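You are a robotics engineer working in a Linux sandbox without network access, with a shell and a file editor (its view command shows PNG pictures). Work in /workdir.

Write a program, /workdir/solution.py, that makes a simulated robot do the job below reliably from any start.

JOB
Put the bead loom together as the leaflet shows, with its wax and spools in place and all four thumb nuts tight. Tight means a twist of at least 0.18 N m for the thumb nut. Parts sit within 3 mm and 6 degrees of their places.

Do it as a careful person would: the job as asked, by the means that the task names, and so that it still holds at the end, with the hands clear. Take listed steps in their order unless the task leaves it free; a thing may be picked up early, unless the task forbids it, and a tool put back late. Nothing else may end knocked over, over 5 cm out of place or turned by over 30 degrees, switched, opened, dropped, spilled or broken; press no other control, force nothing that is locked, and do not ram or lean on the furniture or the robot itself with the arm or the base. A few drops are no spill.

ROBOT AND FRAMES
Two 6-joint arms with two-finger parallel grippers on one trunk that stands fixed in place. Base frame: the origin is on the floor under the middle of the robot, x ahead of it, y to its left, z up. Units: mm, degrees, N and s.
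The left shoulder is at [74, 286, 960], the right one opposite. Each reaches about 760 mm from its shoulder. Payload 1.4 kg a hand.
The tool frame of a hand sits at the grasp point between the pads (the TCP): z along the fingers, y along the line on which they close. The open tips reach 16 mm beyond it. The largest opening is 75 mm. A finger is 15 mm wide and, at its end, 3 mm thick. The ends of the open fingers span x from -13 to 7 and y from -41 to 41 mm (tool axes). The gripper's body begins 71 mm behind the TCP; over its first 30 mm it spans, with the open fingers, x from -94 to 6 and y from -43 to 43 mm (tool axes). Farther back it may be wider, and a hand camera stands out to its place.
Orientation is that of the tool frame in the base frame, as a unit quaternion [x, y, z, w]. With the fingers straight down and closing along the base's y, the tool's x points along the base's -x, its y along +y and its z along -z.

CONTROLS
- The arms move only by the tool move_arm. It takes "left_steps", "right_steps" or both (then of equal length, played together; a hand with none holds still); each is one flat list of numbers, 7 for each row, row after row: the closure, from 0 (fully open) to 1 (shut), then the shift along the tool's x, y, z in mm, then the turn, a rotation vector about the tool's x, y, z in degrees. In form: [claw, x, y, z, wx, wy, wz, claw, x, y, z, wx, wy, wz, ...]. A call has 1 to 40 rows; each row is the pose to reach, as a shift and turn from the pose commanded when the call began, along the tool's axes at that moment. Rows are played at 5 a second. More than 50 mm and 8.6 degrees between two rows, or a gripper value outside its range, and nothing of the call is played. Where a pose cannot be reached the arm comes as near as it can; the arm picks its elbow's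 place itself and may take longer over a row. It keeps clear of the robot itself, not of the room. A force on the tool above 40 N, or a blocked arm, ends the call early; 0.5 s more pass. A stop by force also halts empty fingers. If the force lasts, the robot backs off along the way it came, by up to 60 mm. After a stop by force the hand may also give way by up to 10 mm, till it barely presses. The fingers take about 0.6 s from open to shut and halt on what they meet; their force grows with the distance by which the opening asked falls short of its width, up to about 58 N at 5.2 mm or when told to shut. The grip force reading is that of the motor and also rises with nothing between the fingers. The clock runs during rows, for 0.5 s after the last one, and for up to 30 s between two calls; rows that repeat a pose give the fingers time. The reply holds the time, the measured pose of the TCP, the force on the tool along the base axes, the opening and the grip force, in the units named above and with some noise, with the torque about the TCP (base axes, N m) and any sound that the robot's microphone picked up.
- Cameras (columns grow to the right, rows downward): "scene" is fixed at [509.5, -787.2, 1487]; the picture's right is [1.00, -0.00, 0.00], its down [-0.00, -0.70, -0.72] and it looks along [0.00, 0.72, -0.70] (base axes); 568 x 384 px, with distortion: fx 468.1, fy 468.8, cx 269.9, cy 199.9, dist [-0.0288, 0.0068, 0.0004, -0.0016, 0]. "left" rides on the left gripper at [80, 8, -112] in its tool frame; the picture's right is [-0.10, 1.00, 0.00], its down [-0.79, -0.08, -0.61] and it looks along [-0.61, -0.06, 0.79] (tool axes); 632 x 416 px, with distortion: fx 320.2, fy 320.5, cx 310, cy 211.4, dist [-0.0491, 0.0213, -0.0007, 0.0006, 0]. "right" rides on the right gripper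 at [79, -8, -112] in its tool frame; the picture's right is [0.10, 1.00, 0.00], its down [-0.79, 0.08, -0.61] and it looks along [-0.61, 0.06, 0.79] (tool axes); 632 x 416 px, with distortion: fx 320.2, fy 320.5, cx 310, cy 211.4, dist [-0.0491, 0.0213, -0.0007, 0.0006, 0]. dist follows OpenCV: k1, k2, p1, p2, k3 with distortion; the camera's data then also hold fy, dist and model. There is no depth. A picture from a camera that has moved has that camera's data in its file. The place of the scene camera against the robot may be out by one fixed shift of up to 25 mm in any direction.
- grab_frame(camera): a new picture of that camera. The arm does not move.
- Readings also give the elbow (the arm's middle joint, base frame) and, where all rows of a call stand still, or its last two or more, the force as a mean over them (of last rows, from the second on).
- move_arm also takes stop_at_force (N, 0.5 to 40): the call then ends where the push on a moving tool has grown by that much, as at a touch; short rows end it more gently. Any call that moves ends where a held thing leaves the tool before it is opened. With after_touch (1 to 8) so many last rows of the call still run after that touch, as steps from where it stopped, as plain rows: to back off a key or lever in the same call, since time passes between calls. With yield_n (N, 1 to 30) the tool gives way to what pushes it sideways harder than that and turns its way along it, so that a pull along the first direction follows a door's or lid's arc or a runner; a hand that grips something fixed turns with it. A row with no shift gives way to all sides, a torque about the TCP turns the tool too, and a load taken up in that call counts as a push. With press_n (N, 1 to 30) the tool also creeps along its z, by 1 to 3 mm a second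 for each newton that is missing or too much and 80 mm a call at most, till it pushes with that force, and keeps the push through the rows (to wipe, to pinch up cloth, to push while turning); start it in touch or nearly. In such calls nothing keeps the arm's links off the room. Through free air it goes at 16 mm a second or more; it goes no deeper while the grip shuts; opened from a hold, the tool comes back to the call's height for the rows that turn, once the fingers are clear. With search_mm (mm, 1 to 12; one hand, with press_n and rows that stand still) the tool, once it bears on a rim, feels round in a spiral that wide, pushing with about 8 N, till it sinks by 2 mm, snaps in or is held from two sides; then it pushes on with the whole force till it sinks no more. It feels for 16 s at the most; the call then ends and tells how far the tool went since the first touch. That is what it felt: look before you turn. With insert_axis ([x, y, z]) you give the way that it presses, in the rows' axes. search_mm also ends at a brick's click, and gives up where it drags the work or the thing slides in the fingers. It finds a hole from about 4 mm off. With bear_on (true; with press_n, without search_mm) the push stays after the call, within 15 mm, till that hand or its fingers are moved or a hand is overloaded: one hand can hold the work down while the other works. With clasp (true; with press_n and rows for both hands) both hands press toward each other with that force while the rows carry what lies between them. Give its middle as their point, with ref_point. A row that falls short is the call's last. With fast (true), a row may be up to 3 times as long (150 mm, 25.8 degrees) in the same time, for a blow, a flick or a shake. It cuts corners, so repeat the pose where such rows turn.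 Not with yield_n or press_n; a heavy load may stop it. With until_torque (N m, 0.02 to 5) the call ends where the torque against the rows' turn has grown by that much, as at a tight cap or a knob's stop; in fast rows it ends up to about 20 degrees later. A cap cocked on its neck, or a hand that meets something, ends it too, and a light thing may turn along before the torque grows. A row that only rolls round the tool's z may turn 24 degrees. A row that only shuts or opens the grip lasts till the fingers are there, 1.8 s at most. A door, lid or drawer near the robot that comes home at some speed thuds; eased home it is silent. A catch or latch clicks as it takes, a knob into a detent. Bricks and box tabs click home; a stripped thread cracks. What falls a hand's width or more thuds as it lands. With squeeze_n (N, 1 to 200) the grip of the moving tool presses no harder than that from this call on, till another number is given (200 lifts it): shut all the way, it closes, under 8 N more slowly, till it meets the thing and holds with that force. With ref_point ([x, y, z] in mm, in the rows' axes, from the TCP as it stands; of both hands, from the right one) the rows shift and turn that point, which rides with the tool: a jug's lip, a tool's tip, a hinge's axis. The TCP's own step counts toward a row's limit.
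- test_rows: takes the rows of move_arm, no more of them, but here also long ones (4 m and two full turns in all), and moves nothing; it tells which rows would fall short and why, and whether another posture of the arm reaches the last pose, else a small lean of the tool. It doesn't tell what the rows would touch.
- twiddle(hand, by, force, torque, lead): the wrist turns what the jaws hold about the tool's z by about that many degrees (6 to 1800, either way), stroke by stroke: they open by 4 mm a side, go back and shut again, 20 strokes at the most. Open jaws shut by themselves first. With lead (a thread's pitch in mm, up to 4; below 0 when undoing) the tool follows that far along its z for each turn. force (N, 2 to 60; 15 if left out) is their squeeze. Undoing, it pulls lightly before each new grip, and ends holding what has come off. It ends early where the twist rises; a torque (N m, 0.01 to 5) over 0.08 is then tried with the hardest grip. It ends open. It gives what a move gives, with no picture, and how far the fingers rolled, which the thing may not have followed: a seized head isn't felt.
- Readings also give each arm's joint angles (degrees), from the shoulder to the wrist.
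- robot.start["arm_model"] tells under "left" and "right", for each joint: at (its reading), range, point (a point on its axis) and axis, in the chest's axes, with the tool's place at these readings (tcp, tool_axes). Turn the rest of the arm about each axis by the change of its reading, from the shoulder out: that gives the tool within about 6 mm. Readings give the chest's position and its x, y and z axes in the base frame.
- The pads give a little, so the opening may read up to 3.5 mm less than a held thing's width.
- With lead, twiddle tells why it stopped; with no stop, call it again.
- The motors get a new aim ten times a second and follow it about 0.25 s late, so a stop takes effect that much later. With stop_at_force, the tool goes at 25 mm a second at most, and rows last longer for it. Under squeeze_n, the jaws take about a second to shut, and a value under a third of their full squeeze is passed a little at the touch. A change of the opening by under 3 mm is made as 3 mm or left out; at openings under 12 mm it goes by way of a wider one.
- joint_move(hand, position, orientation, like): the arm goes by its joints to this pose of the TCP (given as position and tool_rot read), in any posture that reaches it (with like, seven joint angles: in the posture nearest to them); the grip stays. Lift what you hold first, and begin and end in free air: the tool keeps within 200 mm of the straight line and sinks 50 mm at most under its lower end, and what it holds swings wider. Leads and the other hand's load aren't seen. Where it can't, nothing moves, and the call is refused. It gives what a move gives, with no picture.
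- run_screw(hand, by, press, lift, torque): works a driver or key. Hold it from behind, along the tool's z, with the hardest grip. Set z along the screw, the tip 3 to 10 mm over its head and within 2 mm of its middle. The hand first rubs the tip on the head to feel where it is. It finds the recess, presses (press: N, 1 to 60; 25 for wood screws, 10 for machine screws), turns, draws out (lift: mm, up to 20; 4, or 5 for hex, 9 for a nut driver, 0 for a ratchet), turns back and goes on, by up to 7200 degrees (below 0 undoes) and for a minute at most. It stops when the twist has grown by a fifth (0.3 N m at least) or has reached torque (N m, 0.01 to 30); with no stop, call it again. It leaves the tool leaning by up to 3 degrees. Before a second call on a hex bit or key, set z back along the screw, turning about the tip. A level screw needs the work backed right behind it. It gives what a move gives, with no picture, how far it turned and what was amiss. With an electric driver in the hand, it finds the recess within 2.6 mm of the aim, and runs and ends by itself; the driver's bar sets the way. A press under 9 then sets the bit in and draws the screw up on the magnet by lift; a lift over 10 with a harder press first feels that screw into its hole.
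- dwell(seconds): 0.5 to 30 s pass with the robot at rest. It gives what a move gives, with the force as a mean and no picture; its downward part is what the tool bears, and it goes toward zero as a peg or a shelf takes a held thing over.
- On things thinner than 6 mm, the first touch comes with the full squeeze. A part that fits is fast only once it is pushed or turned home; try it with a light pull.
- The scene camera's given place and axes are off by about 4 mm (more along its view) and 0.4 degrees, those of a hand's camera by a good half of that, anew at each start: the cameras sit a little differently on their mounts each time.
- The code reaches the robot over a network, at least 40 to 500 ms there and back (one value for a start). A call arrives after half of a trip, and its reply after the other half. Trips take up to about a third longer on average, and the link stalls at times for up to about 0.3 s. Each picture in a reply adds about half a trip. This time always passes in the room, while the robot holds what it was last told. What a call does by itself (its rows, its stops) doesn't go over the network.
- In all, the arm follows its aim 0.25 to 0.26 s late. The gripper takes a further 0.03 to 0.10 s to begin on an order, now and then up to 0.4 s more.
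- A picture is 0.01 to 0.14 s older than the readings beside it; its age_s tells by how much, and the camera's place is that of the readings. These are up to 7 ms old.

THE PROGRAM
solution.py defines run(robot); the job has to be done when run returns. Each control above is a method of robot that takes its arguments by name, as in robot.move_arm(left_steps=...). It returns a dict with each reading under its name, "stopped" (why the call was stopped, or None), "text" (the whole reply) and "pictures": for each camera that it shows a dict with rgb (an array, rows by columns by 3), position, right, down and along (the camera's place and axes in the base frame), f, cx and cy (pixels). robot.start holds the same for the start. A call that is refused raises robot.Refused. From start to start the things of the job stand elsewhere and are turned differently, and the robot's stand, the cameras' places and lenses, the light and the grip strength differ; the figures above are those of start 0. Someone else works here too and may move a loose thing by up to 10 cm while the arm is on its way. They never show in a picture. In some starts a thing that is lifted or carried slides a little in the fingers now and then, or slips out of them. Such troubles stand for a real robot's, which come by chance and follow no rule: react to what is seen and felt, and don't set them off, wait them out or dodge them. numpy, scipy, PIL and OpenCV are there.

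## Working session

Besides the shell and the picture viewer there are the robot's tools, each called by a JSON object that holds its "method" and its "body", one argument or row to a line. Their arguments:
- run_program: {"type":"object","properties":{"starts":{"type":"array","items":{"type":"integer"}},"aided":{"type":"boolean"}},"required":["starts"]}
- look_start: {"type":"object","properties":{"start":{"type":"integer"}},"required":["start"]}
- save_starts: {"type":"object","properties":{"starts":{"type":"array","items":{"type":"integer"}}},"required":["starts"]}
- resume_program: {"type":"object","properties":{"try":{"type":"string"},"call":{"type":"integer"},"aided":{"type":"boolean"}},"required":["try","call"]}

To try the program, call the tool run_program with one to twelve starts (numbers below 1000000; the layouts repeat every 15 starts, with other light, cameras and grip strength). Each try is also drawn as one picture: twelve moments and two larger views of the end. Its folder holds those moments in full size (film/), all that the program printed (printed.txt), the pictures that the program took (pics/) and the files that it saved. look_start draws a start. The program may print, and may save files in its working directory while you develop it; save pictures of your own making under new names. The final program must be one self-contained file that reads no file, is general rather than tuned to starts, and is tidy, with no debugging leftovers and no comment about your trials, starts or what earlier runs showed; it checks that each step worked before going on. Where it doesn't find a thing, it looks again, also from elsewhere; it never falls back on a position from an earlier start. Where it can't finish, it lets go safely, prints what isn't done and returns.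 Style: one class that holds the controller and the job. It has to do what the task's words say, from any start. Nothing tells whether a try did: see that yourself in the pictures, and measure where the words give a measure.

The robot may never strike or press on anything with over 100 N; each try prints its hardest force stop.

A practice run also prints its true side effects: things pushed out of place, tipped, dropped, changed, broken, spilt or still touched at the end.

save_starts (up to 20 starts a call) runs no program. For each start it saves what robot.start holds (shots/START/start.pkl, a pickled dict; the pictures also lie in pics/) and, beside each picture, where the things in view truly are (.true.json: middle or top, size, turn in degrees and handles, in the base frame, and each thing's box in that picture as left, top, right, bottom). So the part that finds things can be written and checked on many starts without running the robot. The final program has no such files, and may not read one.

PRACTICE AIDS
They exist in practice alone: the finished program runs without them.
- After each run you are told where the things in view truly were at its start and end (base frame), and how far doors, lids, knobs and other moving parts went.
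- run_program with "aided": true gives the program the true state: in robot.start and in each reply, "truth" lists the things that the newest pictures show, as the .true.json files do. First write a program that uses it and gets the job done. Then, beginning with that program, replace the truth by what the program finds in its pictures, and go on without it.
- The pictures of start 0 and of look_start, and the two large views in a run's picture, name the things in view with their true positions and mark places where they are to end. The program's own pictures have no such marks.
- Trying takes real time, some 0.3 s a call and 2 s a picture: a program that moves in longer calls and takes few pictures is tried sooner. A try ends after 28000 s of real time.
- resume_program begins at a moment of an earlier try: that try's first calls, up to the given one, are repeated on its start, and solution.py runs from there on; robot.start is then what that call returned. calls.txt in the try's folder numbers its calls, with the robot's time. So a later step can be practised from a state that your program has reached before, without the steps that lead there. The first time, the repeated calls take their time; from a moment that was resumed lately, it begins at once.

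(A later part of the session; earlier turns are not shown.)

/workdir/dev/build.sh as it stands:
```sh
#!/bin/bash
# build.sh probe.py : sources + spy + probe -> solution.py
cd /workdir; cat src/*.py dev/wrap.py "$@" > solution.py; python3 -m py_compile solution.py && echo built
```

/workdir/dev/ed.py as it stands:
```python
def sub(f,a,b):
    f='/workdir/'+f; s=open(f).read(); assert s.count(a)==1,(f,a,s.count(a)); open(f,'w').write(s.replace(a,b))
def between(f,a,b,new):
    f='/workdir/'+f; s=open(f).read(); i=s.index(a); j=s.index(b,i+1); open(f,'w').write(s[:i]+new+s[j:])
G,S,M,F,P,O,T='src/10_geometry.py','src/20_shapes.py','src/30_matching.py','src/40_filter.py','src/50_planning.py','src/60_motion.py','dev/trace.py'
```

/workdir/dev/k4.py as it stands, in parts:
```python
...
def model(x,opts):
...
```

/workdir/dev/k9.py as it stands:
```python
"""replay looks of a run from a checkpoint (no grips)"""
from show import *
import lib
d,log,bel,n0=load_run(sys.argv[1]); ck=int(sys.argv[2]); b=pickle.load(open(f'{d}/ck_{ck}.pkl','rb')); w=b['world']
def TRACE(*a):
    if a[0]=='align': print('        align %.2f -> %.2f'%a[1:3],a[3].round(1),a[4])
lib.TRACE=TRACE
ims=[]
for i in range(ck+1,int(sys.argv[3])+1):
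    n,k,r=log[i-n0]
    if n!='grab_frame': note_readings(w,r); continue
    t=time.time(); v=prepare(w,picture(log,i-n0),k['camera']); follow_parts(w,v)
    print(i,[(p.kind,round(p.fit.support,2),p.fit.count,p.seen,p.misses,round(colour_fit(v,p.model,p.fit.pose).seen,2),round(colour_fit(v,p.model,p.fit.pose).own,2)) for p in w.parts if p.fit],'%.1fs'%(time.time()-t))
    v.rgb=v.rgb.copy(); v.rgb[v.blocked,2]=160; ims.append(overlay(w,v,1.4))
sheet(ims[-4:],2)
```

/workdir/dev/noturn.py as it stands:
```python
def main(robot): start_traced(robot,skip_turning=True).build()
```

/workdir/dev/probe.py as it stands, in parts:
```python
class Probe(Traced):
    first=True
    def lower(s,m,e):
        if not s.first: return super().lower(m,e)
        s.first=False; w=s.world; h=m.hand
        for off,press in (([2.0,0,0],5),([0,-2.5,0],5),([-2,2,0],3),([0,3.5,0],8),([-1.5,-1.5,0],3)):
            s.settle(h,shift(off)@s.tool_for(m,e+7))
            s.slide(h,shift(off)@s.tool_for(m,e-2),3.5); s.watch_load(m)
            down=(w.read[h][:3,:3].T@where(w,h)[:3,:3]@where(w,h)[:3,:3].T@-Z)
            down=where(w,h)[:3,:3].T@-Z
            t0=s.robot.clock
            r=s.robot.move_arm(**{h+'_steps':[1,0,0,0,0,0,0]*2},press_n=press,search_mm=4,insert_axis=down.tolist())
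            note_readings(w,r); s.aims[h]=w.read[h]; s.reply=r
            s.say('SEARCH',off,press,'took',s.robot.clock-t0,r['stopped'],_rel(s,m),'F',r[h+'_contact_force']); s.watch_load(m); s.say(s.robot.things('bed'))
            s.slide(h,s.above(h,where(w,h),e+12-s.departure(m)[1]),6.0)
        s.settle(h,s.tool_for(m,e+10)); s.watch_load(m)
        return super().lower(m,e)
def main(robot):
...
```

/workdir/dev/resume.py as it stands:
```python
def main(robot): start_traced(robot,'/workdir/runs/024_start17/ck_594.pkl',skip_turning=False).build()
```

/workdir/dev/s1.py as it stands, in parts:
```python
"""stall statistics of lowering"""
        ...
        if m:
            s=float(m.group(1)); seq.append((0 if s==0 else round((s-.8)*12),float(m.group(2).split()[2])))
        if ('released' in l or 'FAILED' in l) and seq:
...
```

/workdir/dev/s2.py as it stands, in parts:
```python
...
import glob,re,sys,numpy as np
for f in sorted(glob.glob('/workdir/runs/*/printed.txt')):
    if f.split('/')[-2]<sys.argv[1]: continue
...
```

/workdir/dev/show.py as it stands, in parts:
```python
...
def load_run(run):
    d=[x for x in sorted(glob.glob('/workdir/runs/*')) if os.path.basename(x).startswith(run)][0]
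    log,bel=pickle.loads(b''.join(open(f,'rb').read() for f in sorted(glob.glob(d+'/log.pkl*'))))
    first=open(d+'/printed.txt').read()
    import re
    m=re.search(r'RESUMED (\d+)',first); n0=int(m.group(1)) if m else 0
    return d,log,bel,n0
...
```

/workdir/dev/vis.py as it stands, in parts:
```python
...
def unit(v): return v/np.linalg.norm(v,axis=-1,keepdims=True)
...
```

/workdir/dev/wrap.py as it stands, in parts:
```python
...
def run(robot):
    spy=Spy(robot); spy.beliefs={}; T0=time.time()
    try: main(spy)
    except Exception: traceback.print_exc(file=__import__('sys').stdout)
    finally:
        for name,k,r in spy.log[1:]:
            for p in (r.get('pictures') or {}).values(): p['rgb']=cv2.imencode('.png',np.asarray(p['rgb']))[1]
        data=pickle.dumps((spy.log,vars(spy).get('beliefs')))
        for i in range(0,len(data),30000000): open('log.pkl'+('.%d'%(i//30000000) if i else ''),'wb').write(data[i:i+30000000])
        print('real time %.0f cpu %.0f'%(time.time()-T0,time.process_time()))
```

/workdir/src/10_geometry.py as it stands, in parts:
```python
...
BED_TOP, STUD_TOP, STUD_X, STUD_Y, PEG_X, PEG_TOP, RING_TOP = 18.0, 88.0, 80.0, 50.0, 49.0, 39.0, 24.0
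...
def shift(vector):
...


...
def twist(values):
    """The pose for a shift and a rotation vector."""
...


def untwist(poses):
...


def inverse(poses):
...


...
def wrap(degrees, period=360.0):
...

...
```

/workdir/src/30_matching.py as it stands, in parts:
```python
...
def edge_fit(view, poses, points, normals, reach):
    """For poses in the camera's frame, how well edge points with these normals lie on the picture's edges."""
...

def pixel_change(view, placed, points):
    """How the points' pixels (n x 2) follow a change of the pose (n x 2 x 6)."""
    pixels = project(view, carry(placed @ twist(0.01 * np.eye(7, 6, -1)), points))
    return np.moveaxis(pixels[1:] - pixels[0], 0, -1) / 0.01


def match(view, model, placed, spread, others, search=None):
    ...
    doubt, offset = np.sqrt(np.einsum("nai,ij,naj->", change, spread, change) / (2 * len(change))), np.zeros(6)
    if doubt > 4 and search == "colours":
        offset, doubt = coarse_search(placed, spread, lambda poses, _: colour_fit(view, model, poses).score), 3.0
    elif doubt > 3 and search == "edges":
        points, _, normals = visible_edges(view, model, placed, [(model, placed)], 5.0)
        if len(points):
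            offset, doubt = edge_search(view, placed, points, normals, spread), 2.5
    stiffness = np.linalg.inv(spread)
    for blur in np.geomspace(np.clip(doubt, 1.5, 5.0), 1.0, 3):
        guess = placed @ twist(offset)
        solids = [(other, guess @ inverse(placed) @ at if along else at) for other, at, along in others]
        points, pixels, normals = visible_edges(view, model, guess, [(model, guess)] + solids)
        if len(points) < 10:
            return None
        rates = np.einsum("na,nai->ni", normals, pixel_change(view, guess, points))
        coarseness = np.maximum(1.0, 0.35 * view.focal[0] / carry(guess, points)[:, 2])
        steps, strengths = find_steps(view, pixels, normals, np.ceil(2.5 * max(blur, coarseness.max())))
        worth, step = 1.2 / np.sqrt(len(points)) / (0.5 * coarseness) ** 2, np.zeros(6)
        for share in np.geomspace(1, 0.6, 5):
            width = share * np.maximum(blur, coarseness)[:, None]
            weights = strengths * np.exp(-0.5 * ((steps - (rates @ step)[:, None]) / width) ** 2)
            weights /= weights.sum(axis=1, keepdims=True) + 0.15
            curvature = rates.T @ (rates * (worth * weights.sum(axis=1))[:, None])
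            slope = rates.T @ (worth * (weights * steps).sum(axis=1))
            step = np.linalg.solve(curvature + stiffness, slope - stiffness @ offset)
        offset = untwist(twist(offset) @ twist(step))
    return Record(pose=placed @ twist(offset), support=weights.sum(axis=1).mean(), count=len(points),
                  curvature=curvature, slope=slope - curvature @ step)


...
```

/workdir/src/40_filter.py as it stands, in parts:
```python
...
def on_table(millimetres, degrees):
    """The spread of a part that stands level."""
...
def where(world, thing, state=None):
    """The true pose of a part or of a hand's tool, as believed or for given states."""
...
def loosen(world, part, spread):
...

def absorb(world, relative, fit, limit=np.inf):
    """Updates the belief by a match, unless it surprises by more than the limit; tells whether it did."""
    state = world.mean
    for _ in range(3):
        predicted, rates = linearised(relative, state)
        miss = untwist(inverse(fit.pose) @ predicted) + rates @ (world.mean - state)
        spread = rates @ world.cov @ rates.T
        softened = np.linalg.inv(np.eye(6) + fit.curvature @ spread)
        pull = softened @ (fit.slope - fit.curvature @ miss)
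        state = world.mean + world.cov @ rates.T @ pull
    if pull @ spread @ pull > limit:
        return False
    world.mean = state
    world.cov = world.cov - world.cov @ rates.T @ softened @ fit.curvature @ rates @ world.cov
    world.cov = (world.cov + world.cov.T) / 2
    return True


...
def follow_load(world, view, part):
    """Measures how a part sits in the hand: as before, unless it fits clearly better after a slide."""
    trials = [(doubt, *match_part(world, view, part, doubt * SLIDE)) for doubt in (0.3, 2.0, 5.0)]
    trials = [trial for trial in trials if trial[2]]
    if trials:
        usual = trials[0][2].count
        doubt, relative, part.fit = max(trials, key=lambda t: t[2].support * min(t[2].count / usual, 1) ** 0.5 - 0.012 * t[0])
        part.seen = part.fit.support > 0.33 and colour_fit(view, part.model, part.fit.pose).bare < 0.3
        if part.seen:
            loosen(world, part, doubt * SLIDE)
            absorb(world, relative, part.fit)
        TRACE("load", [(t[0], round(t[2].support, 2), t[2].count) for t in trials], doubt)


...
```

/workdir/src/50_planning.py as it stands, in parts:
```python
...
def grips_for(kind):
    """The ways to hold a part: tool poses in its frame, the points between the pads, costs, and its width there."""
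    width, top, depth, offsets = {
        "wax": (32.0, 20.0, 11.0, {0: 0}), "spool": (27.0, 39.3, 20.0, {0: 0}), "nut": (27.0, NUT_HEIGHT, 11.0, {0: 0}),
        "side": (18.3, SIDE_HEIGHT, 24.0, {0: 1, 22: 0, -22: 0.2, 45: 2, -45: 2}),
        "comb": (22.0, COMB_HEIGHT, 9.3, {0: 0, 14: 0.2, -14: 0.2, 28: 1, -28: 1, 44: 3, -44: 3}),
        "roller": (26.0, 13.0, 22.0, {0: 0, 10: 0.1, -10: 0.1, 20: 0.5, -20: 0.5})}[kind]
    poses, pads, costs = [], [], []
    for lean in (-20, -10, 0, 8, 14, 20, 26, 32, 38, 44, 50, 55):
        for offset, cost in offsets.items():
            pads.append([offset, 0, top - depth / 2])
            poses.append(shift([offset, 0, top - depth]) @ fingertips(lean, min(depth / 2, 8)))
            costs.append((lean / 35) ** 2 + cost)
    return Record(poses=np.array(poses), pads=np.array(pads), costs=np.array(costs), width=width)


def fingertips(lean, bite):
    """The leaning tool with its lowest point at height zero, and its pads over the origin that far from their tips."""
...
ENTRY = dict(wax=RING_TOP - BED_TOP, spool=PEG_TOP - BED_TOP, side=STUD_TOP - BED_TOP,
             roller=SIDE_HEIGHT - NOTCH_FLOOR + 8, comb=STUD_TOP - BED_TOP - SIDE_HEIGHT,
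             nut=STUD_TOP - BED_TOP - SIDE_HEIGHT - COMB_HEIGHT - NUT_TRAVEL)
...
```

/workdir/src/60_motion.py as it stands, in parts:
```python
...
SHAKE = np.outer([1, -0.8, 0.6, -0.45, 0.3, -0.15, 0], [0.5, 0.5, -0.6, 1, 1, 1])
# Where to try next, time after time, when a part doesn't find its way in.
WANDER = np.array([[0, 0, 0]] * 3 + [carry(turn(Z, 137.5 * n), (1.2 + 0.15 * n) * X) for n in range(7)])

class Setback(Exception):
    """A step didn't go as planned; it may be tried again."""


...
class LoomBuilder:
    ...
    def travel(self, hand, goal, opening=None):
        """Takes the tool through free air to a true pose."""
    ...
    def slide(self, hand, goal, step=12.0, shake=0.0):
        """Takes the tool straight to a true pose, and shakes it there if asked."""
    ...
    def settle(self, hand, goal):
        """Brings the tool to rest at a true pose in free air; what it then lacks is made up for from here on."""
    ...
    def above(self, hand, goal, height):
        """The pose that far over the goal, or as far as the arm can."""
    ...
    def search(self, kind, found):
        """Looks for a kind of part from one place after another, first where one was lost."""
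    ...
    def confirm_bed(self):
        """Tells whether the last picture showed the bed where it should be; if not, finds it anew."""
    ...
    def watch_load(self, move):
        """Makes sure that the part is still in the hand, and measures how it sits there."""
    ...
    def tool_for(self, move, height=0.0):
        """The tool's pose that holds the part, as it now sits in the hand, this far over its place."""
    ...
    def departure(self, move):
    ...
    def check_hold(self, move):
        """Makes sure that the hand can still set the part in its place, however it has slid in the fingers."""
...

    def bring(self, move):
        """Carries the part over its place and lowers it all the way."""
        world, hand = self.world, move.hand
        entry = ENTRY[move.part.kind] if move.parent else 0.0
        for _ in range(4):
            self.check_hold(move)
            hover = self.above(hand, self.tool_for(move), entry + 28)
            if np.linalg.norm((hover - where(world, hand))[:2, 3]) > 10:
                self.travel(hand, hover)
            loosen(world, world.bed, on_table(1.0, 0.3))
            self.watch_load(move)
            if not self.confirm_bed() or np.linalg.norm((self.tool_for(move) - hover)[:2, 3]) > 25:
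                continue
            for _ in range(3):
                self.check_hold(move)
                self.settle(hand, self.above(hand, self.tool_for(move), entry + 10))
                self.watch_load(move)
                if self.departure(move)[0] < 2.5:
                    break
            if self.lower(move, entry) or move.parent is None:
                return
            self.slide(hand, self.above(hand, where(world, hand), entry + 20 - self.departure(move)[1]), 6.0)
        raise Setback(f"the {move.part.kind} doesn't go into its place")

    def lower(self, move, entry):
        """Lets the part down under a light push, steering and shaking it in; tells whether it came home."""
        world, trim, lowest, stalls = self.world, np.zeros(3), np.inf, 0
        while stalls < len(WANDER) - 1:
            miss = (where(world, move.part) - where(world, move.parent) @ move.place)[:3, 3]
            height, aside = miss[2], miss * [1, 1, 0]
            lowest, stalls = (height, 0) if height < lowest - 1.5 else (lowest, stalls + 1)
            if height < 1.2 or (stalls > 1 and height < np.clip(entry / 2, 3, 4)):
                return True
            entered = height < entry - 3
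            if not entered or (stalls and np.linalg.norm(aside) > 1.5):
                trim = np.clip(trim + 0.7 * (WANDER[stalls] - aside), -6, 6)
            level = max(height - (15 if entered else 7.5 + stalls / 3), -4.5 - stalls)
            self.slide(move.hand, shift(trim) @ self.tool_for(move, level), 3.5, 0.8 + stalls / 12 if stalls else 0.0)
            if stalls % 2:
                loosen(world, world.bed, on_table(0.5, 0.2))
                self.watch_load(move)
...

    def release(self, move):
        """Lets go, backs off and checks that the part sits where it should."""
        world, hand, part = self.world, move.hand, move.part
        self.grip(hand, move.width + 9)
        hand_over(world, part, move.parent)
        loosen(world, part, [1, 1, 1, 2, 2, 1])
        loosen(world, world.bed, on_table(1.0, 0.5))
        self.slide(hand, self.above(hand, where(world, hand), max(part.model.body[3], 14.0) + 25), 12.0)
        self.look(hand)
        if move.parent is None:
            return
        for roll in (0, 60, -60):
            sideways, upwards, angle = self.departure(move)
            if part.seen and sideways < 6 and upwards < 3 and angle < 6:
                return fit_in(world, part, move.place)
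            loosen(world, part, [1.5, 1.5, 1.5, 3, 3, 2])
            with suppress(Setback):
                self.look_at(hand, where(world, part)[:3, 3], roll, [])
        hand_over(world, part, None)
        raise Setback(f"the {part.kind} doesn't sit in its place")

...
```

```bash
cd /workdir/dev && cat > /tmp/e.py <<'EOF'
from ed import *
# 1. a hole of a held side has to be in sight
sub(P,'''        for offset, cost in offsets.items():
            pads.append([offset, 0, top - depth / 2])
            poses.append(shift([offset, 0, top - depth]) @ fingertips(lean, min(depth / 2, 8)))
            costs.append((lean / 35) ** 2 + cost)
''','''        for offset, cost in offsets.items():
            hole_in_sight = any(-62 < x - offset < np.interp(lean, (0, 14, 26), (42, 70, 150)) for x in (-STUD_X, STUD_X))
            pads.append([offset, 0, top - depth / 2])
            poses.append(shift([offset, 0, top - depth]) @ fingertips(lean, min(depth / 2, 8)))
            costs.append((lean / 35) ** 2 + cost + 4 * (kind == "side" and not hole_in_sight))
''')
# 2. lengthwise scan
sub(M,'''def pixel_change(view, placed, points):''','''def lengthwise_search(view, placed, points, normals, done, doubt):
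    """The shift along a long part at which its ends and holes fit best; so much of the doubt is used up already."""
    shares = np.linspace(-3, 3, 61)
    shifts = shares * doubt - done
    return shifts[np.argmax(edge_fit(view, placed @ shift(shifts[:, None] * X), points, normals, 2) - 0.004 * shares ** 2)]


def pixel_change(view, placed, points):''')
sub(M,'''    for blur in np.geomspace(np.clip(doubt, 1.5, 5.0), 1.0, 3):
''','''    for number, blur in enumerate(np.geomspace(np.clip(doubt, 1.5, 5.0), 1.0, 3)):
''')
sub(M,'''        offset = untwist(twist(offset) @ twist(step))
''','''        offset = untwist(twist(offset) @ twist(step))
        if number == 0 and search == "colours" and model.body[0] > 3 * model.body[1]:
            offset[0] += lengthwise_search(view, placed @ twist(offset), points, normals, offset[0], np.sqrt(spread[0, 0]))
''')
# 3. depth bias of a held part
sub(F,'''def absorb(world, relative, fit, limit=np.inf):
    """Updates the belief by a match, unless it surprises by more than the limit; tells whether it did."""
''','''def absorb(world, relative, fit, limit=np.inf, bias=np.zeros(6)):
    """Updates the belief by a match that may be off by the bias, unless it surprises by more than the limit; tells whether it did."""
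''')
sub(F,'''        spread = rates @ world.cov @ rates.T
        softened''','''        spread = rates @ world.cov @ rates.T + np.outer(bias, bias)
        softened''')
sub(F,'''            absorb(world, relative, part.fit)
        TRACE("load"''','''            absorb(world, relative, part.fit, bias=np.r_[unit(inverse(part.fit.pose)[:3, 3]), 0, 0, 0] * (4 if part.model.round else 1))
        TRACE("load"''')
# 4. retries with an offset
between(O,'# Where to try next','\n\nclass Setback','''# Where to try next when a part doesn't find its way in: along the pads and across them.
WANDER = ((0, 0), (0, 0), (-2.5, 0), (2.5, 0), (0, 2), (0, -2), (-5, 0), (5, 0))
''')
between(O,'    def bring(self, move):','    def release(self, move):','''    def bring(self, move):
        """Carries the part over its place and lowers it all the way; where it stands on a rim, tries again a little aside."""
        entry = ENTRY[move.part.kind] if move.parent else 0.0
        closing = unit((move.place @ move.put)[:3, 1] * [1, 1, 0])
        for along, across in WANDER:
            aim = Record(**{**vars(move), "place": shift(along * np.cross(closing, Z) + across * closing) @ move.place})
            if self.hover(aim, entry):
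                if self.lower(aim, entry) or move.parent is None:
                    return
                self.slide(move.hand, self.above(move.hand, where(self.world, move.hand), entry + 20 - self.departure(aim)[1]), 6.0)
        raise Setback(f"the {move.part.kind} doesn't go into its place")

    def hover(self, move, entry):
        """Brings the part to rest just over its way in; tells whether the bed stood where it was believed to."""
        world, hand = self.world, move.hand
        self.check_hold(move)
        high = self.above(hand, self.tool_for(move), entry + 28)
        if np.linalg.norm((high - where(world, hand))[:2, 3]) > 15:
            self.travel(hand, high)
        loosen(world, world.bed, on_table(1.0, 0.3))
        self.watch_load(move)
        if not self.confirm_bed() or np.linalg.norm((self.tool_for(move) - high)[:2, 3]) > 25:
            return False
        for _ in range(3):
            self.check_hold(move)
            self.settle(hand, self.above(hand, self.tool_for(move), entry + 12))
            self.watch_load(move)
            if self.departure(move)[0] < 2.5:
                break
        return True

    def lower(self, move, entry):
        """Lets the part down under a light push, steering and shaking it in; tells whether it came home."""
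        world, trim, lowest, stalls = self.world, np.zeros(3), np.inf, 0
        while True:
            miss = (where(world, move.part) - where(world, move.parent) @ move.place)[:3, 3]
            height, aside, entered = miss[2], miss * [1, 1, 0], miss[2] < entry - 3
            lowest, stalls = (height, 0) if height < lowest - 1.5 else (lowest, stalls + 1)
            if height < 1.2 or (stalls > 1 and height < np.clip(entry / 2, 3, 4)):
                return True
            if stalls > (7 if entered else 2):
                return False
            if not entered or (stalls and np.linalg.norm(aside) > 1.5):
                trim = np.clip(trim - 0.7 * aside, -6, 6)
            level = max(height - (15 if entered else 7.5 + stalls / 2), -4.5 - stalls)
            self.slide(move.hand, shift(trim) @ self.tool_for(move, level), 3.5, 0.8 + stalls / 8 if stalls else 0.0)
            if stalls % 2:
                loosen(world, world.bed, on_table(0.5, 0.2))
                self.watch_load(move)

''')
# 5. trace into a file
sub('dev/wrap.py','''    try: main(spy)
    except Exception: traceback.print_exc(file=__import__('sys').stdout)
    finally:
''','''    import sys,re; out=sys.stdout; sys.stdout=open('trace.txt','w')
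    try: main(spy)
    except Exception: traceback.print_exc(file=sys.stdout)
    finally:
        sys.stdout.close(); sys.stdout=out
        for l in open('trace.txt'):
            if re.search('Setback|Giving|FAILED|move_arm|While|Not done|assembled|Error|line |NOTE',l) and 'torque grew' not in l: print(l.strip()[:150])
''')
sub('dev/show.py',"first=open(d+'/printed.txt').read()","first=open((glob.glob(d+'/trace.txt')+[d+'/printed.txt'])[0]).read()")
EOF
PYTHONPATH=. python3 /tmp/e.py && sed -i 's/printed.txt/trace.txt/' brief.sh s1.py s2.py && for d in ../runs/*; do [ -f $d/printed.txt ] && cp $d/printed.txt $d/trace.txt; done; sed -i 's/(s-.8)\*12/(s-.8)*8/' s1.py; python3 k9.py 027_start16 93 98
```

```text
95 [('bed', np.float64(0.49), 307, True, 0, np.float32(0.3), np.float32(0.85)), ('rest', np.float64(0.79), 38, True, 0, np.float32(0.09), np.float32(1.0)), ('side', np.float64(0.73), 238, True, 0, np.float32(0.48), np.float32(0.76)), ('roller', np.float64(0.66), 43, True, 0, np.float32(0.43), np.float32(1.0))] 0.6s
97 [('bed', np.float64(0.58), 259, True, 0, np.float32(0.2), np.float32(0.78)), ('rest', np.float64(0.83), 28, True, 0, np.float32(0.02), np.float32(1.0)), ('side', np.float64(0.78), 317, True, 0, np.float32(0.43), np.float32(0.85))] 0.3s
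```

```bash
cd /workdir && dev/build.sh dev/trace.py dev/noturn.py
```

```text
built
```

{"method": "run_program", "body": {
  "starts": [24,25,26,27,28,29,30,20],
  "aided": true
}}

```text
start 24: the program ran to its end; ended at 772 s after 437 calls; force stops 0; side effects: none; picture: runs/028_start24/film.png
truly, at the start (base frame, mm): loom bed middle [397.0, 186.0, 784.0], turned -93.0 degrees; thread wax middle [264.0, -126.0, 750.0], turned 19.0 degrees; warp spool middle [283.0, 192.0, 760.0], turned -179.0 degrees; loom side middle [576.0, 355.0, 763.0], turned -79.0 degrees; warp roller middle [341.0, 501.0, 763.0], turned -72.0 degrees; comb bar middle [514.0, -153.0, 749.0], turned -12.0 degrees; warp spool middle [439.0, -8.0, 760.0], turned 177.0 degrees; loom side middle [589.0, -3.0, 763.0], turned -79.0 degrees; warp roller middle [360.0, 444.0, 763.0], turned -72.0 degrees; comb bar middle [444.0, -254.0, 749.0], turned -92.0 degrees; thumb nut middle [575.0, 173.0, 748.0], turned -129.0 degrees; thumb nut middle [275.0, 124.0, 748.0], turned -49.0 degrees; thumb nut middle [330.0, -91.0, 748.0], turned -174.0 degrees; thumb nut middle [316.0, -25.0, 748.0], turned -126.0 degrees; roller rest middle [350.0, 473.0, 753.0], turned -72.0 degrees
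truly, at the end (base frame, mm): loom bed middle [397.0, 186.0, 784.0], turned -93.0 degrees; thread wax middle [397.0, 187.0, 768.0], turned -70.0 degrees; warp spool middle [400.0, 235.0, 778.0], turned 112.0 degrees; loom side middle [347.0, 188.0, 781.0], turned 88.0 degrees; warp roller middle [392.0, 68.0, 789.0], turned -92.0 degrees; comb bar middle [402.0, 266.0, 813.0], turned 87.0 degrees; warp spool middle [394.0, 137.0, 778.0], turned 168.0 degrees; loom side middle [447.0, 184.0, 781.0], turned -93.0 degrees; warp roller middle [401.0, 304.0, 789.0], turned -92.0 degrees; comb bar middle [394.0, 106.0, 813.0], turned -92.0 degrees; thumb nut middle [443.0, 104.0, 830.0], turned -26.0 degrees; thumb nut middle [351.0, 268.0, 830.0], turned 155.0 degrees; thumb nut middle [344.0, 109.0, 830.0], turned 157.0 degrees; thumb nut middle [451.0, 264.0, 830.0], turned 38.0 degrees; roller rest middle [350.0, 472.0, 753.0], turned -72.0 degrees
The loom is assembled.
real time 958 cpu 124

start 25: the program ran to its end; ended at 653 s after 360 calls; force stops 0; side effects: none; picture: runs/028_start25/film.png
truly, at the start (base frame, mm): loom bed middle [423.0, 48.0, 784.0], turned -46.0 degrees; thread wax middle [468.0, -243.0, 750.0], turned 130.0 degrees; warp spool middle [482.0, -170.0, 760.0], turned 139.0 degrees; loom side middle [373.0, 300.0, 763.0], turned -60.0 degrees; warp roller middle [206.0, 214.0, 763.0], turned -53.0 degrees; comb bar middle [638.0, -69.0, 749.0], turned 27.0 degrees; warp spool middle [530.0, -261.0, 760.0], turned -78.0 degrees; loom side middle [620.0, 71.0, 763.0], turned 139.0 degrees; warp roller middle [243.0, 167.0, 763.0], turned -53.0 degrees; comb bar middle [599.0, -357.0, 749.0], turned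 -77.0 degrees; thumb nut middle [388.0, -68.0, 748.0], turned 41.0 degrees; thumb nut middle [264.0, -7.0, 748.0], turned 65.0 degrees; thumb nut middle [316.0, -100.0, 748.0], turned 18.0 degrees; thumb nut middle [582.0, -155.0, 748.0], turned 14.0 degrees; roller rest middle [224.0, 191.0, 753.0], turned -53.0 degrees
truly, at the end (base frame, mm): loom bed middle [423.0, 48.0, 784.0], turned -47.0 degrees; thread wax middle [424.0, 48.0, 768.0], turned 167.0 degrees; warp spool middle [457.0, 12.0, 778.0], turned 177.0 degrees; loom side middle [388.0, 13.0, 781.0], turned -47.0 degrees; warp roller middle [344.0, 134.0, 789.0], turned -46.0 degrees; comb bar middle [369.0, 106.0, 813.0], turned 133.0 degrees; warp spool middle [389.0, 83.0, 778.0], turned -41.0 degrees; loom side middle [460.0, 82.0, 781.0], turned 133.0 degrees; warp roller middle [505.0, -38.0, 789.0], turned -46.0 degrees; comb bar middle [478.0, -11.0, 813.0], turned -47.0 degrees; thumb nut middle [388.0, -68.0, 748.0], turned 41.0 degrees; thumb nut middle [264.0, -7.0, 748.0], turned 65.0 degrees; thumb nut middle [442.0, -44.0, 830.0], turned -39.0 degrees; thumb nut middle [582.0, -155.0, 748.0], turned 14.0 degrees; sealed bead pot middle [389.0, 629.0, 779.0], turned -45.0 degrees; sealed bead pot middle [318.0, 686.0, 779.0], turned -45.0 degrees
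[244 434s]   LOWER FAILED
[300] move_arm None ["left hand out of reach, approached as far as the arm can: row 3 (row 3: the arm would meet the robot's body; short by 4.0 mm and
Setback: the arm was stopped.
[304] move_arm None ["left hand out of reach, approached as far as the arm can: row 3 (row 3: the arm would meet the robot's body; short by 7.0 mm and
Setback: the arm was stopped.
[309] move_arm None ["left hand out of reach, approached as far as the arm can: row 3 (row 3: the arm would meet the robot's body; short by 8.0 mm and
Setback: the arm was stopped.
[313] move_arm None ["left hand out of reach, approached as far as the arm can: row 3 (row 3: the arm would meet the robot's body; short by 7.0 mm and
Setback: the arm was stopped.
[318] move_arm None ["left hand out of reach, approached as far as the arm can: row 3 (row 3: the arm would meet the robot's body; short by 7.0 mm and
Setback: the arm was stopped.
[323] move_arm None ["left hand out of reach, approached as far as the arm can: row 3 (row 3: the arm would meet the robot's body; short by 6.0 mm and
Setback: the arm was stopped.
[328] move_arm None ["left hand out of reach, approached as far as the arm can: row 3 (row 3: the arm would meet the robot's body; short by 7.0 mm and
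Setback: the arm was stopped.
[333] move_arm None ["left hand out of reach, approached as far as the arm can: row 3 (row 3: the arm would meet the robot's body; short by 7.0 mm and
Setback: the arm was stopped.
[337] move_arm None ["left hand out of reach, approached as far as the arm can: row 3 (row 3: the arm would meet the robot's body; short by 8.0 mm and
Setback: the arm was stopped.
[342] move_arm None ["left hand out of reach, approached as far as the arm can: row 3 (row 3: the arm would meet the robot's body; short by 7.0 mm and
Setback: the arm was stopped.
[347] move_arm None ["left hand out of reach, approached as far as the arm can: row 3 (row 3: the arm would meet the robot's body; short by 7.0 mm and
Setback: the arm was stopped.
[352] move_arm None ["left hand out of reach, approached as far as the arm can: row 3 (row 3: the arm would meet the robot's body; short by 6.0 mm and
Setback: the arm was stopped.
[357] move_arm None ["left hand out of reach, approached as far as the arm can: row 3 (row 3: the arm would meet the robot's body; short by 7.0 mm and
Setback: the arm was stopped.
Giving up: the arm was stopped.
Not done: 3 x nut not in place; 3 x nut not tight.
real time 704 cpu 107

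start 26: the program ran to its end; ended at 794 s after 381 calls; force stops 0; side effects: none; picture: runs/028_start26/film.png
truly, at the start (base frame, mm): loom bed middle [410.0, -10.0, 784.0], turned -90.0 degrees; thread wax middle [255.0, -15.0, 750.0], turned -139.0 degrees; warp spool middle [359.0, -344.0, 760.0], turned 79.0 degrees; loom side middle [579.0, 248.0, 763.0], turned 59.0 degrees; warp roller middle [330.0, 322.0, 763.0], turned -81.0 degrees; comb bar middle [357.0, -438.0, 749.0], turned -139.0 degrees; warp spool middle [246.0, -249.0, 760.0], turned 147.0 degrees; loom side middle [527.0, -259.0, 763.0], turned -97.0 degrees; warp roller middle [339.0, 263.0, 763.0], turned -81.0 degrees; comb bar middle [624.0, -253.0, 749.0], turned -164.0 degrees; thumb nut middle [267.0, -141.0, 748.0], turned -174.0 degrees; thumb nut middle [250.0, -194.0, 748.0], turned 87.0 degrees; thumb nut middle [429.0, -208.0, 748.0], turned 37.0 degrees; thumb nut middle [345.0, -235.0, 748.0], turned 144.0 degrees; roller rest middle [334.0, 293.0, 753.0], turned -81.0 degrees
truly, at the end (base frame, mm): loom bed middle [410.0, -10.0, 784.0], turned -90.0 degrees; thread wax middle [410.0, -10.0, 768.0], turned 175.0 degrees; warp spool middle [410.0, -59.0, 778.0], turned 144.0 degrees; loom side middle [460.0, -11.0, 781.0], turned -90.0 degrees; warp roller middle [410.0, 107.0, 789.0], turned -90.0 degrees; comb bar middle [409.0, -90.0, 813.0], turned -90.0 degrees; warp spool middle [410.0, 39.0, 778.0], turned -75.0 degrees; loom side middle [360.0, -11.0, 781.0], turned -90.0 degrees; warp roller middle [409.0, -129.0, 789.0], turned -90.0 degrees; comb bar middle [410.0, 70.0, 813.0], turned -90.0 degrees; thumb nut middle [460.0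, 70.0, 830.0], turned -10.0 degrees; thumb nut middle [360.0, 70.0, 830.0], turned -22.0 degrees; thumb nut middle [360.0, -90.0, 830.0], turned -24.0 degrees; thumb nut middle [460.0, -90.0, 830.0], turned -24.0 degrees; roller rest middle [334.0, 292.0, 753.0], turned -82.0 degrees
[78 175s]   LOWER FAILED
The loom is assembled.
real time 862 cpu 103

start 27: the program ran to its end; ended at 1233 s after 636 calls; force stops 0; side effects: none; picture: runs/028_start27/film.png
truly, at the start (base frame, mm): loom bed middle [452.0, 73.0, 784.0], turned -91.0 degrees; thread wax middle [318.0, 72.0, 750.0], turned -132.0 degrees; warp spool middle [377.0, -181.0, 760.0], turned 79.0 degrees; loom side middle [632.0, 291.0, 763.0], turned 83.0 degrees; warp roller middle [479.0, 357.0, 763.0], turned -92.0 degrees; comb bar middle [409.0, -380.0, 749.0], turned 98.0 degrees; warp spool middle [308.0, -261.0, 760.0], turned -69.0 degrees; loom side middle [597.0, -27.0, 763.0], turned -101.0 degrees; warp roller middle [477.0, 297.0, 763.0], turned -92.0 degrees; comb bar middle [498.0, -235.0, 749.0], turned -128.0 degrees; thumb nut middle [295.0, -145.0, 748.0], turned 24.0 degrees; thumb nut middle [573.0, 161.0, 748.0], turned -103.0 degrees; thumb nut middle [335.0, 143.0, 748.0], turned -112.0 degrees; thumb nut middle [380.0, -267.0, 748.0], turned -118.0 degrees; roller rest middle [478.0, 328.0, 753.0], turned -92.0 degrees
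truly, at the end (base frame, mm): loom bed middle [448.0, 56.0, 784.0], turned -90.0 degrees; thread wax middle [449.0, 56.0, 768.0], turned 43.0 degrees; warp spool middle [448.0, 105.0, 778.0], turned 121.0 degrees; loom side middle [399.0, 55.0, 781.0], turned 90.0 degrees; warp roller middle [448.0, -63.0, 789.0], turned -90.0 degrees; comb bar middle [448.0, -24.0, 813.0], turned 90.0 degrees; warp spool middle [448.0, 7.0, 778.0], turned 134.0 degrees; loom side middle [498.0, 55.0, 781.0], turned -90.0 degrees; warp roller middle [448.0, 173.0, 789.0], turned -90.0 degrees; comb bar middle [449.0, 136.0, 813.0], turned -90.0 degrees; thumb nut middle [498.0, -24.0, 824.0], turned 27.0 degrees; thumb nut middle [498.0, 136.0, 830.0], turned 24.0 degrees; thumb nut middle [398.0, 136.0, 830.0], turned -162.0 degrees; thumb nut middle [398.0, -24.0, 830.0], turned -126.0 degrees; roller rest middle [477.0, 326.0, 753.0], turned -92.0 degrees
Setback: the nut isn't where it was.
The loom is assembled.
real time 1651 cpu 175

start 28: the program ran to its end; ended at 689 s after 391 calls; force stops 0; side effects: none; picture: runs/028_start28/film.png
truly, at the start (base frame, mm): loom bed middle [360.0, -210.0, 784.0], turned -90.0 degrees; thread wax middle [258.0, -475.0, 750.0], turned 11.0 degrees; warp spool middle [385.0, -558.0, 760.0], turned -30.0 degrees; loom side middle [537.0, -26.0, 763.0], turned 91.0 degrees; warp roller middle [298.0, 121.0, 763.0], turned -100.0 degrees; comb bar middle [397.0, -447.0, 749.0], turned 64.0 degrees; warp spool middle [255.0, -571.0, 760.0], turned 71.0 degrees; loom side middle [520.0, -321.0, 763.0], turned -94.0 degrees; warp roller middle [287.0, 62.0, 763.0], turned -100.0 degrees; comb bar middle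 [485.0, -563.0, 749.0], turned 177.0 degrees; thumb nut middle [241.0, -224.0, 748.0], turned -4.0 degrees; thumb nut middle [209.0, -410.0, 748.0], turned 148.0 degrees; thumb nut middle [217.0, -278.0, 748.0], turned 119.0 degrees; thumb nut middle [241.0, -148.0, 748.0], turned -104.0 degrees; roller rest middle [293.0, 93.0, 753.0], turned -100.0 degrees
truly, at the end (base frame, mm): loom bed middle [360.0, -210.0, 784.0], turned -90.0 degrees; thread wax middle [360.0, -209.0, 768.0], turned 17.0 degrees; warp spool middle [359.0, -160.0, 778.0], turned -131.0 degrees; loom side middle [410.0, -210.0, 781.0], turned 90.0 degrees; warp roller middle [358.0, -92.0, 789.0], turned -90.0 degrees; comb bar middle [360.0, -290.0, 813.0], turned 90.0 degrees; warp spool middle [360.0, -259.0, 778.0], turned -85.0 degrees; loom side middle [310.0, -209.0, 781.0], turned -90.0 degrees; warp roller middle [360.0, -328.0, 789.0], turned -90.0 degrees; comb bar middle [359.0, -129.0, 813.0], turned -90.0 degrees; thumb nut middle [410.0, -290.0, 830.0], turned -71.0 degrees; thumb nut middle [310.0, -130.0, 830.0], turned 69.0 degrees; thumb nut middle [217.0, -278.0, 748.0], turned 119.0 degrees; thumb nut middle [410.0, -130.0, 830.0], turned 122.0 degrees; roller rest middle [292.0, 91.0, 753.0], turned -101.0 degrees
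eet the robot's body; short by 4.0 mm 
Setback: the arm was stopped on its way.
[359] move_arm None ["right hand out of reach, approached as far as the arm can: row 2 (row 2: the arm would meet the robot's body; short by 5.0 mm an
Setback: the arm was stopped on its way.
[362] move_arm None ["right hand out of reach, approached as far as the arm can: row 2 (row 2: the arm would meet the robot's body; short by 14.0 mm a
Setback: the arm was stopped on its way.
[365] move_arm None ["right hand out of reach, approached as far as the arm can: row 2 (row 2: the arm would meet the robot's body; short by 19.0 mm a
Setback: the arm was stopped on its way.
[367] move_arm None ["right hand out of reach, approached as far as the arm can: row 2 (row 2: the arm would meet the robot's body; short by 16.0 mm a
Setback: the arm was stopped on its way.
[370] move_arm None ["right hand out of reach, approached as far as the arm can: row 2 (row 2: the arm would meet the robot's body; short by 19.0 mm a
Setback: the arm was stopped on its way.
[372] move_arm None ["right hand out of reach, approached as far as the arm can: row 2 (row 2: the arm would meet the robot's body; short by 17.0 mm a
Setback: the arm was stopped on its way.
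[375] move_arm None ["right hand out of reach, approached as far as the arm can: row 2 (row 2: the arm would meet the robot's body; short by 8.0 mm an
Setback: the arm was stopped on its way.
[378] move_arm None ["right hand out of reach, approached as far as the arm can: row 2 (row 2: the arm would meet the robot's body; short by 16.0 mm a
Setback: the arm was stopped on its way.
[381] move_arm None ["right hand out of reach, approached as far as the arm can: row 2 (row 2: the arm would meet the robot's body; short by 19.0 mm a
Setback: the arm was stopped on its way.
[383] move_arm None ["right hand out of reach, approached as far as the arm can: row 2 (row 2: the arm would meet the robot's body; short by 14.0 mm a
Setback: the arm was stopped on its way.
[386] move_arm None ["right hand out of reach, approached as far as the arm can: row 2 (row 2: the arm would meet the robot's body; short by 20.0 mm a
Setback: the arm was stopped on its way.
[388] move_arm None ["right hand out of reach, approached as far as the arm can: row 2 (row 2: the arm would meet the robot's body; short by 22.0 mm a
Setback: the arm was stopped on its way.
Giving up: the arm was stopped on its way.
Not done: 1 x nut not in place; 1 x nut not tight.
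real time 814 cpu 104

start 29: the program ran to its end; ended at 823 s after 517 calls; force stops 0; side effects: none; picture: runs/028_start29/film.png
truly, at the start (base frame, mm): loom bed middle [455.0, 70.0, 784.0], turned -81.0 degrees; thread wax middle [551.0, -235.0, 750.0], turned 178.0 degrees; warp spool middle [357.0, -370.0, 760.0], turned -14.0 degrees; loom side middle [667.0, 314.0, 763.0], turned -95.0 degrees; warp roller middle [465.0, 362.0, 763.0], turned -92.0 degrees; comb bar middle [485.0, -183.0, 749.0], turned -93.0 degrees; warp spool middle [359.0, -283.0, 760.0], turned 103.0 degrees; loom side middle [645.0, -144.0, 763.0], turned -99.0 degrees; warp roller middle [464.0, 302.0, 763.0], turned -92.0 degrees; comb bar middle [550.0, -355.0, 749.0], turned 88.0 degrees; thumb nut middle [649.0, 30.0, 748.0], turned 119.0 degrees; thumb nut middle [310.0, 95.0, 748.0], turned -70.0 degrees; thumb nut middle [321.0, -184.0, 748.0], turned -107.0 degrees; thumb nut middle [307.0, -75.0, 748.0], turned -114.0 degrees; roller rest middle [464.0, 333.0, 753.0], turned -92.0 degrees
truly, at the end (base frame, mm): loom bed middle [455.0, 69.0, 784.0], turned -81.0 degrees; thread wax middle [455.0, 69.0, 768.0], turned -143.0 degrees; warp spool middle [463.0, 21.0, 778.0], turned -132.0 degrees; loom side middle [504.0, 77.0, 781.0], turned 100.0 degrees; warp roller middle [475.0, -48.0, 789.0], turned -80.0 degrees; comb bar middle [469.0, -10.0, 813.0], turned -81.0 degrees; warp spool middle [447.0, 117.0, 778.0], turned 84.0 degrees; loom side middle [406.0, 61.0, 781.0], turned -80.0 degrees; warp roller middle [435.0, 185.0, 789.0], turned -80.0 degrees; comb bar middle [443.0, 149.0, 813.0], turned 99.0 degrees; thumb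 nut middle [517.0, -1.0, 824.0], turned 108.0 degrees; thumb nut middle [393.0, 140.0, 830.0], turned -129.0 degrees; thumb nut middle [418.0, -18.0, 830.0], turned 6.0 degrees; thumb nut middle [491.0, 156.0, 830.0], turned 60.0 degrees; roller rest middle [463.0, 331.0, 753.0], turned -92.0 degrees
The loom is assembled.
real time 1117 cpu 124

start 30: the program ran to its end; ended at 1190 s after 593 calls; force stops 0; side effects: none; picture: runs/028_start30/film.png
truly, at the start (base frame, mm): loom bed middle [443.0, -31.0, 784.0], turned -47.0 degrees; thread wax middle [547.0, -338.0, 750.0], turned -149.0 degrees; warp spool middle [621.0, -196.0, 760.0], turned -11.0 degrees; loom side middle [507.0, 104.0, 763.0], turned 126.0 degrees; warp roller middle [222.0, 193.0, 763.0], turned -70.0 degrees; comb bar middle [729.0, -364.0, 749.0], turned -179.0 degrees; warp spool middle [603.0, -286.0, 760.0], turned -105.0 degrees; loom side middle [540.0, 189.0, 763.0], turned -46.0 degrees; warp roller middle [243.0, 136.0, 763.0], turned -70.0 degrees; comb bar middle [671.0, -89.0, 749.0], turned -132.0 degrees; thumb nut middle [299.0, -42.0, 748.0], turned -47.0 degrees; thumb nut middle [310.0, -118.0, 748.0], turned 111.0 degrees; thumb nut middle [448.0, -235.0, 748.0], turned 70.0 degrees; thumb nut middle [760.0, -183.0, 748.0], turned -40.0 degrees; roller rest middle [232.0, 165.0, 753.0], turned -70.0 degrees
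truly, at the end (base frame, mm): loom bed middle [443.0, -31.0, 784.0], turned -47.0 degrees; thread wax middle [442.0, -31.0, 768.0], turned -115.0 degrees; warp spool middle [475.0, -67.0, 778.0], turned 15.0 degrees; loom side middle [406.0, -65.0, 781.0], turned 133.0 degrees; warp roller middle [363.0, 55.0, 789.0], turned -47.0 degrees; comb bar middle [497.0, -89.0, 813.0], turned -47.0 degrees; warp spool middle [409.0, 5.0, 778.0], turned -68.0 degrees; loom side middle [480.0, 3.0, 781.0], turned -47.0 degrees; warp roller middle [523.0, -117.0, 789.0], turned -47.0 degrees; comb bar middle [389.0, 28.0, 813.0], turned -48.0 degrees; thumb nut middle [324.0, -88.0, 754.0], turned 45.0 degrees; thumb nut middle [352.0, -6.0, 830.0], turned 84.0 degrees; thumb nut middle [460.0, -124.0, 830.0], turned 27.0 degrees; thumb nut middle [425.0, 62.0, 830.0], turned 129.0 degrees; sealed bead pot middle [389.0, 615.0, 779.0], turned -45.0 degrees; sealed bead pot middle [459.0, 559.0, 779.0], turned -45.0 degrees
[342] move_arm stopped in row 6 (left hand): the held thing left the tool; the commanded pose is now the measured one ['heard: thud', 'stopped in row 
Setback: the arm was stopped on its way.
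[365 686s]   LOWER FAILED
Setback: a nut can't be found.
Setback: a nut can't be found.
Giving up: a nut can't be found.
Not done: 1 x nut not in place; 1 x nut not tight.
real time 1233 cpu 182

start 20: the program ran to its end; ended at 881 s after 538 calls; force stops 0; side effects: none; picture: runs/028_start20/film.png
truly, at the start (base frame, mm): loom bed middle [470.0, -133.0, 784.0], turned -102.0 degrees; thread wax middle [609.0, -461.0, 750.0], turned -80.0 degrees; warp spool middle [348.0, -485.0, 760.0], turned 162.0 degrees; loom side middle [617.0, -28.0, 763.0], turned -87.0 degrees; warp roller middle [469.0, 175.0, 763.0], turned -87.0 degrees; comb bar middle [401.0, -360.0, 749.0], turned 109.0 degrees; warp spool middle [534.0, -549.0, 760.0], turned 95.0 degrees; loom side middle [655.0, -377.0, 763.0], turned 16.0 degrees; warp roller middle [472.0, 115.0, 763.0], turned -87.0 degrees; comb bar middle [425.0, -574.0, 749.0], turned -85.0 degrees; thumb nut middle [299.0, -40.0, 748.0], turned 18.0 degrees; thumb nut middle [308.0, -311.0, 748.0], turned -92.0 degrees; thumb nut middle [328.0, -423.0, 748.0], turned 82.0 degrees; thumb nut middle [316.0, -134.0, 748.0], turned 73.0 degrees; roller rest middle [470.0, 146.0, 753.0], turned -87.0 degrees
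truly, at the end (base frame, mm): loom bed middle [470.0, -133.0, 784.0], turned -102.0 degrees; thread wax middle [469.0, -134.0, 768.0], turned -39.0 degrees; warp spool middle [459.0, -182.0, 778.0], turned 11.0 degrees; loom side middle [519.0, -144.0, 781.0], turned -102.0 degrees; warp roller middle [495.0, -18.0, 789.0], turned -102.0 degrees; comb bar middle [453.0, -211.0, 813.0], turned 78.0 degrees; warp spool middle [480.0, -86.0, 778.0], turned 148.0 degrees; loom side middle [421.0, -123.0, 781.0], turned 77.0 degrees; warp roller middle [444.0, -249.0, 789.0], turned -102.0 degrees; comb bar middle [487.0, -55.0, 813.0], turned -102.0 degrees; thumb nut middle [404.0, -201.0, 830.0], turned -90.0 degrees; thumb nut middle [502.0, -222.0, 830.0], turned -168.0 degrees; roller rest middle [470.0, 144.0, 753.0], turned -87.0 degrees
[133] move_arm None ["left hand out of reach, approached as far as the arm can: row 5 (row 5: the arm would meet the robot's body; short by 22.0 mm an
The loom is assembled.
real time 1102 cpu 135
```

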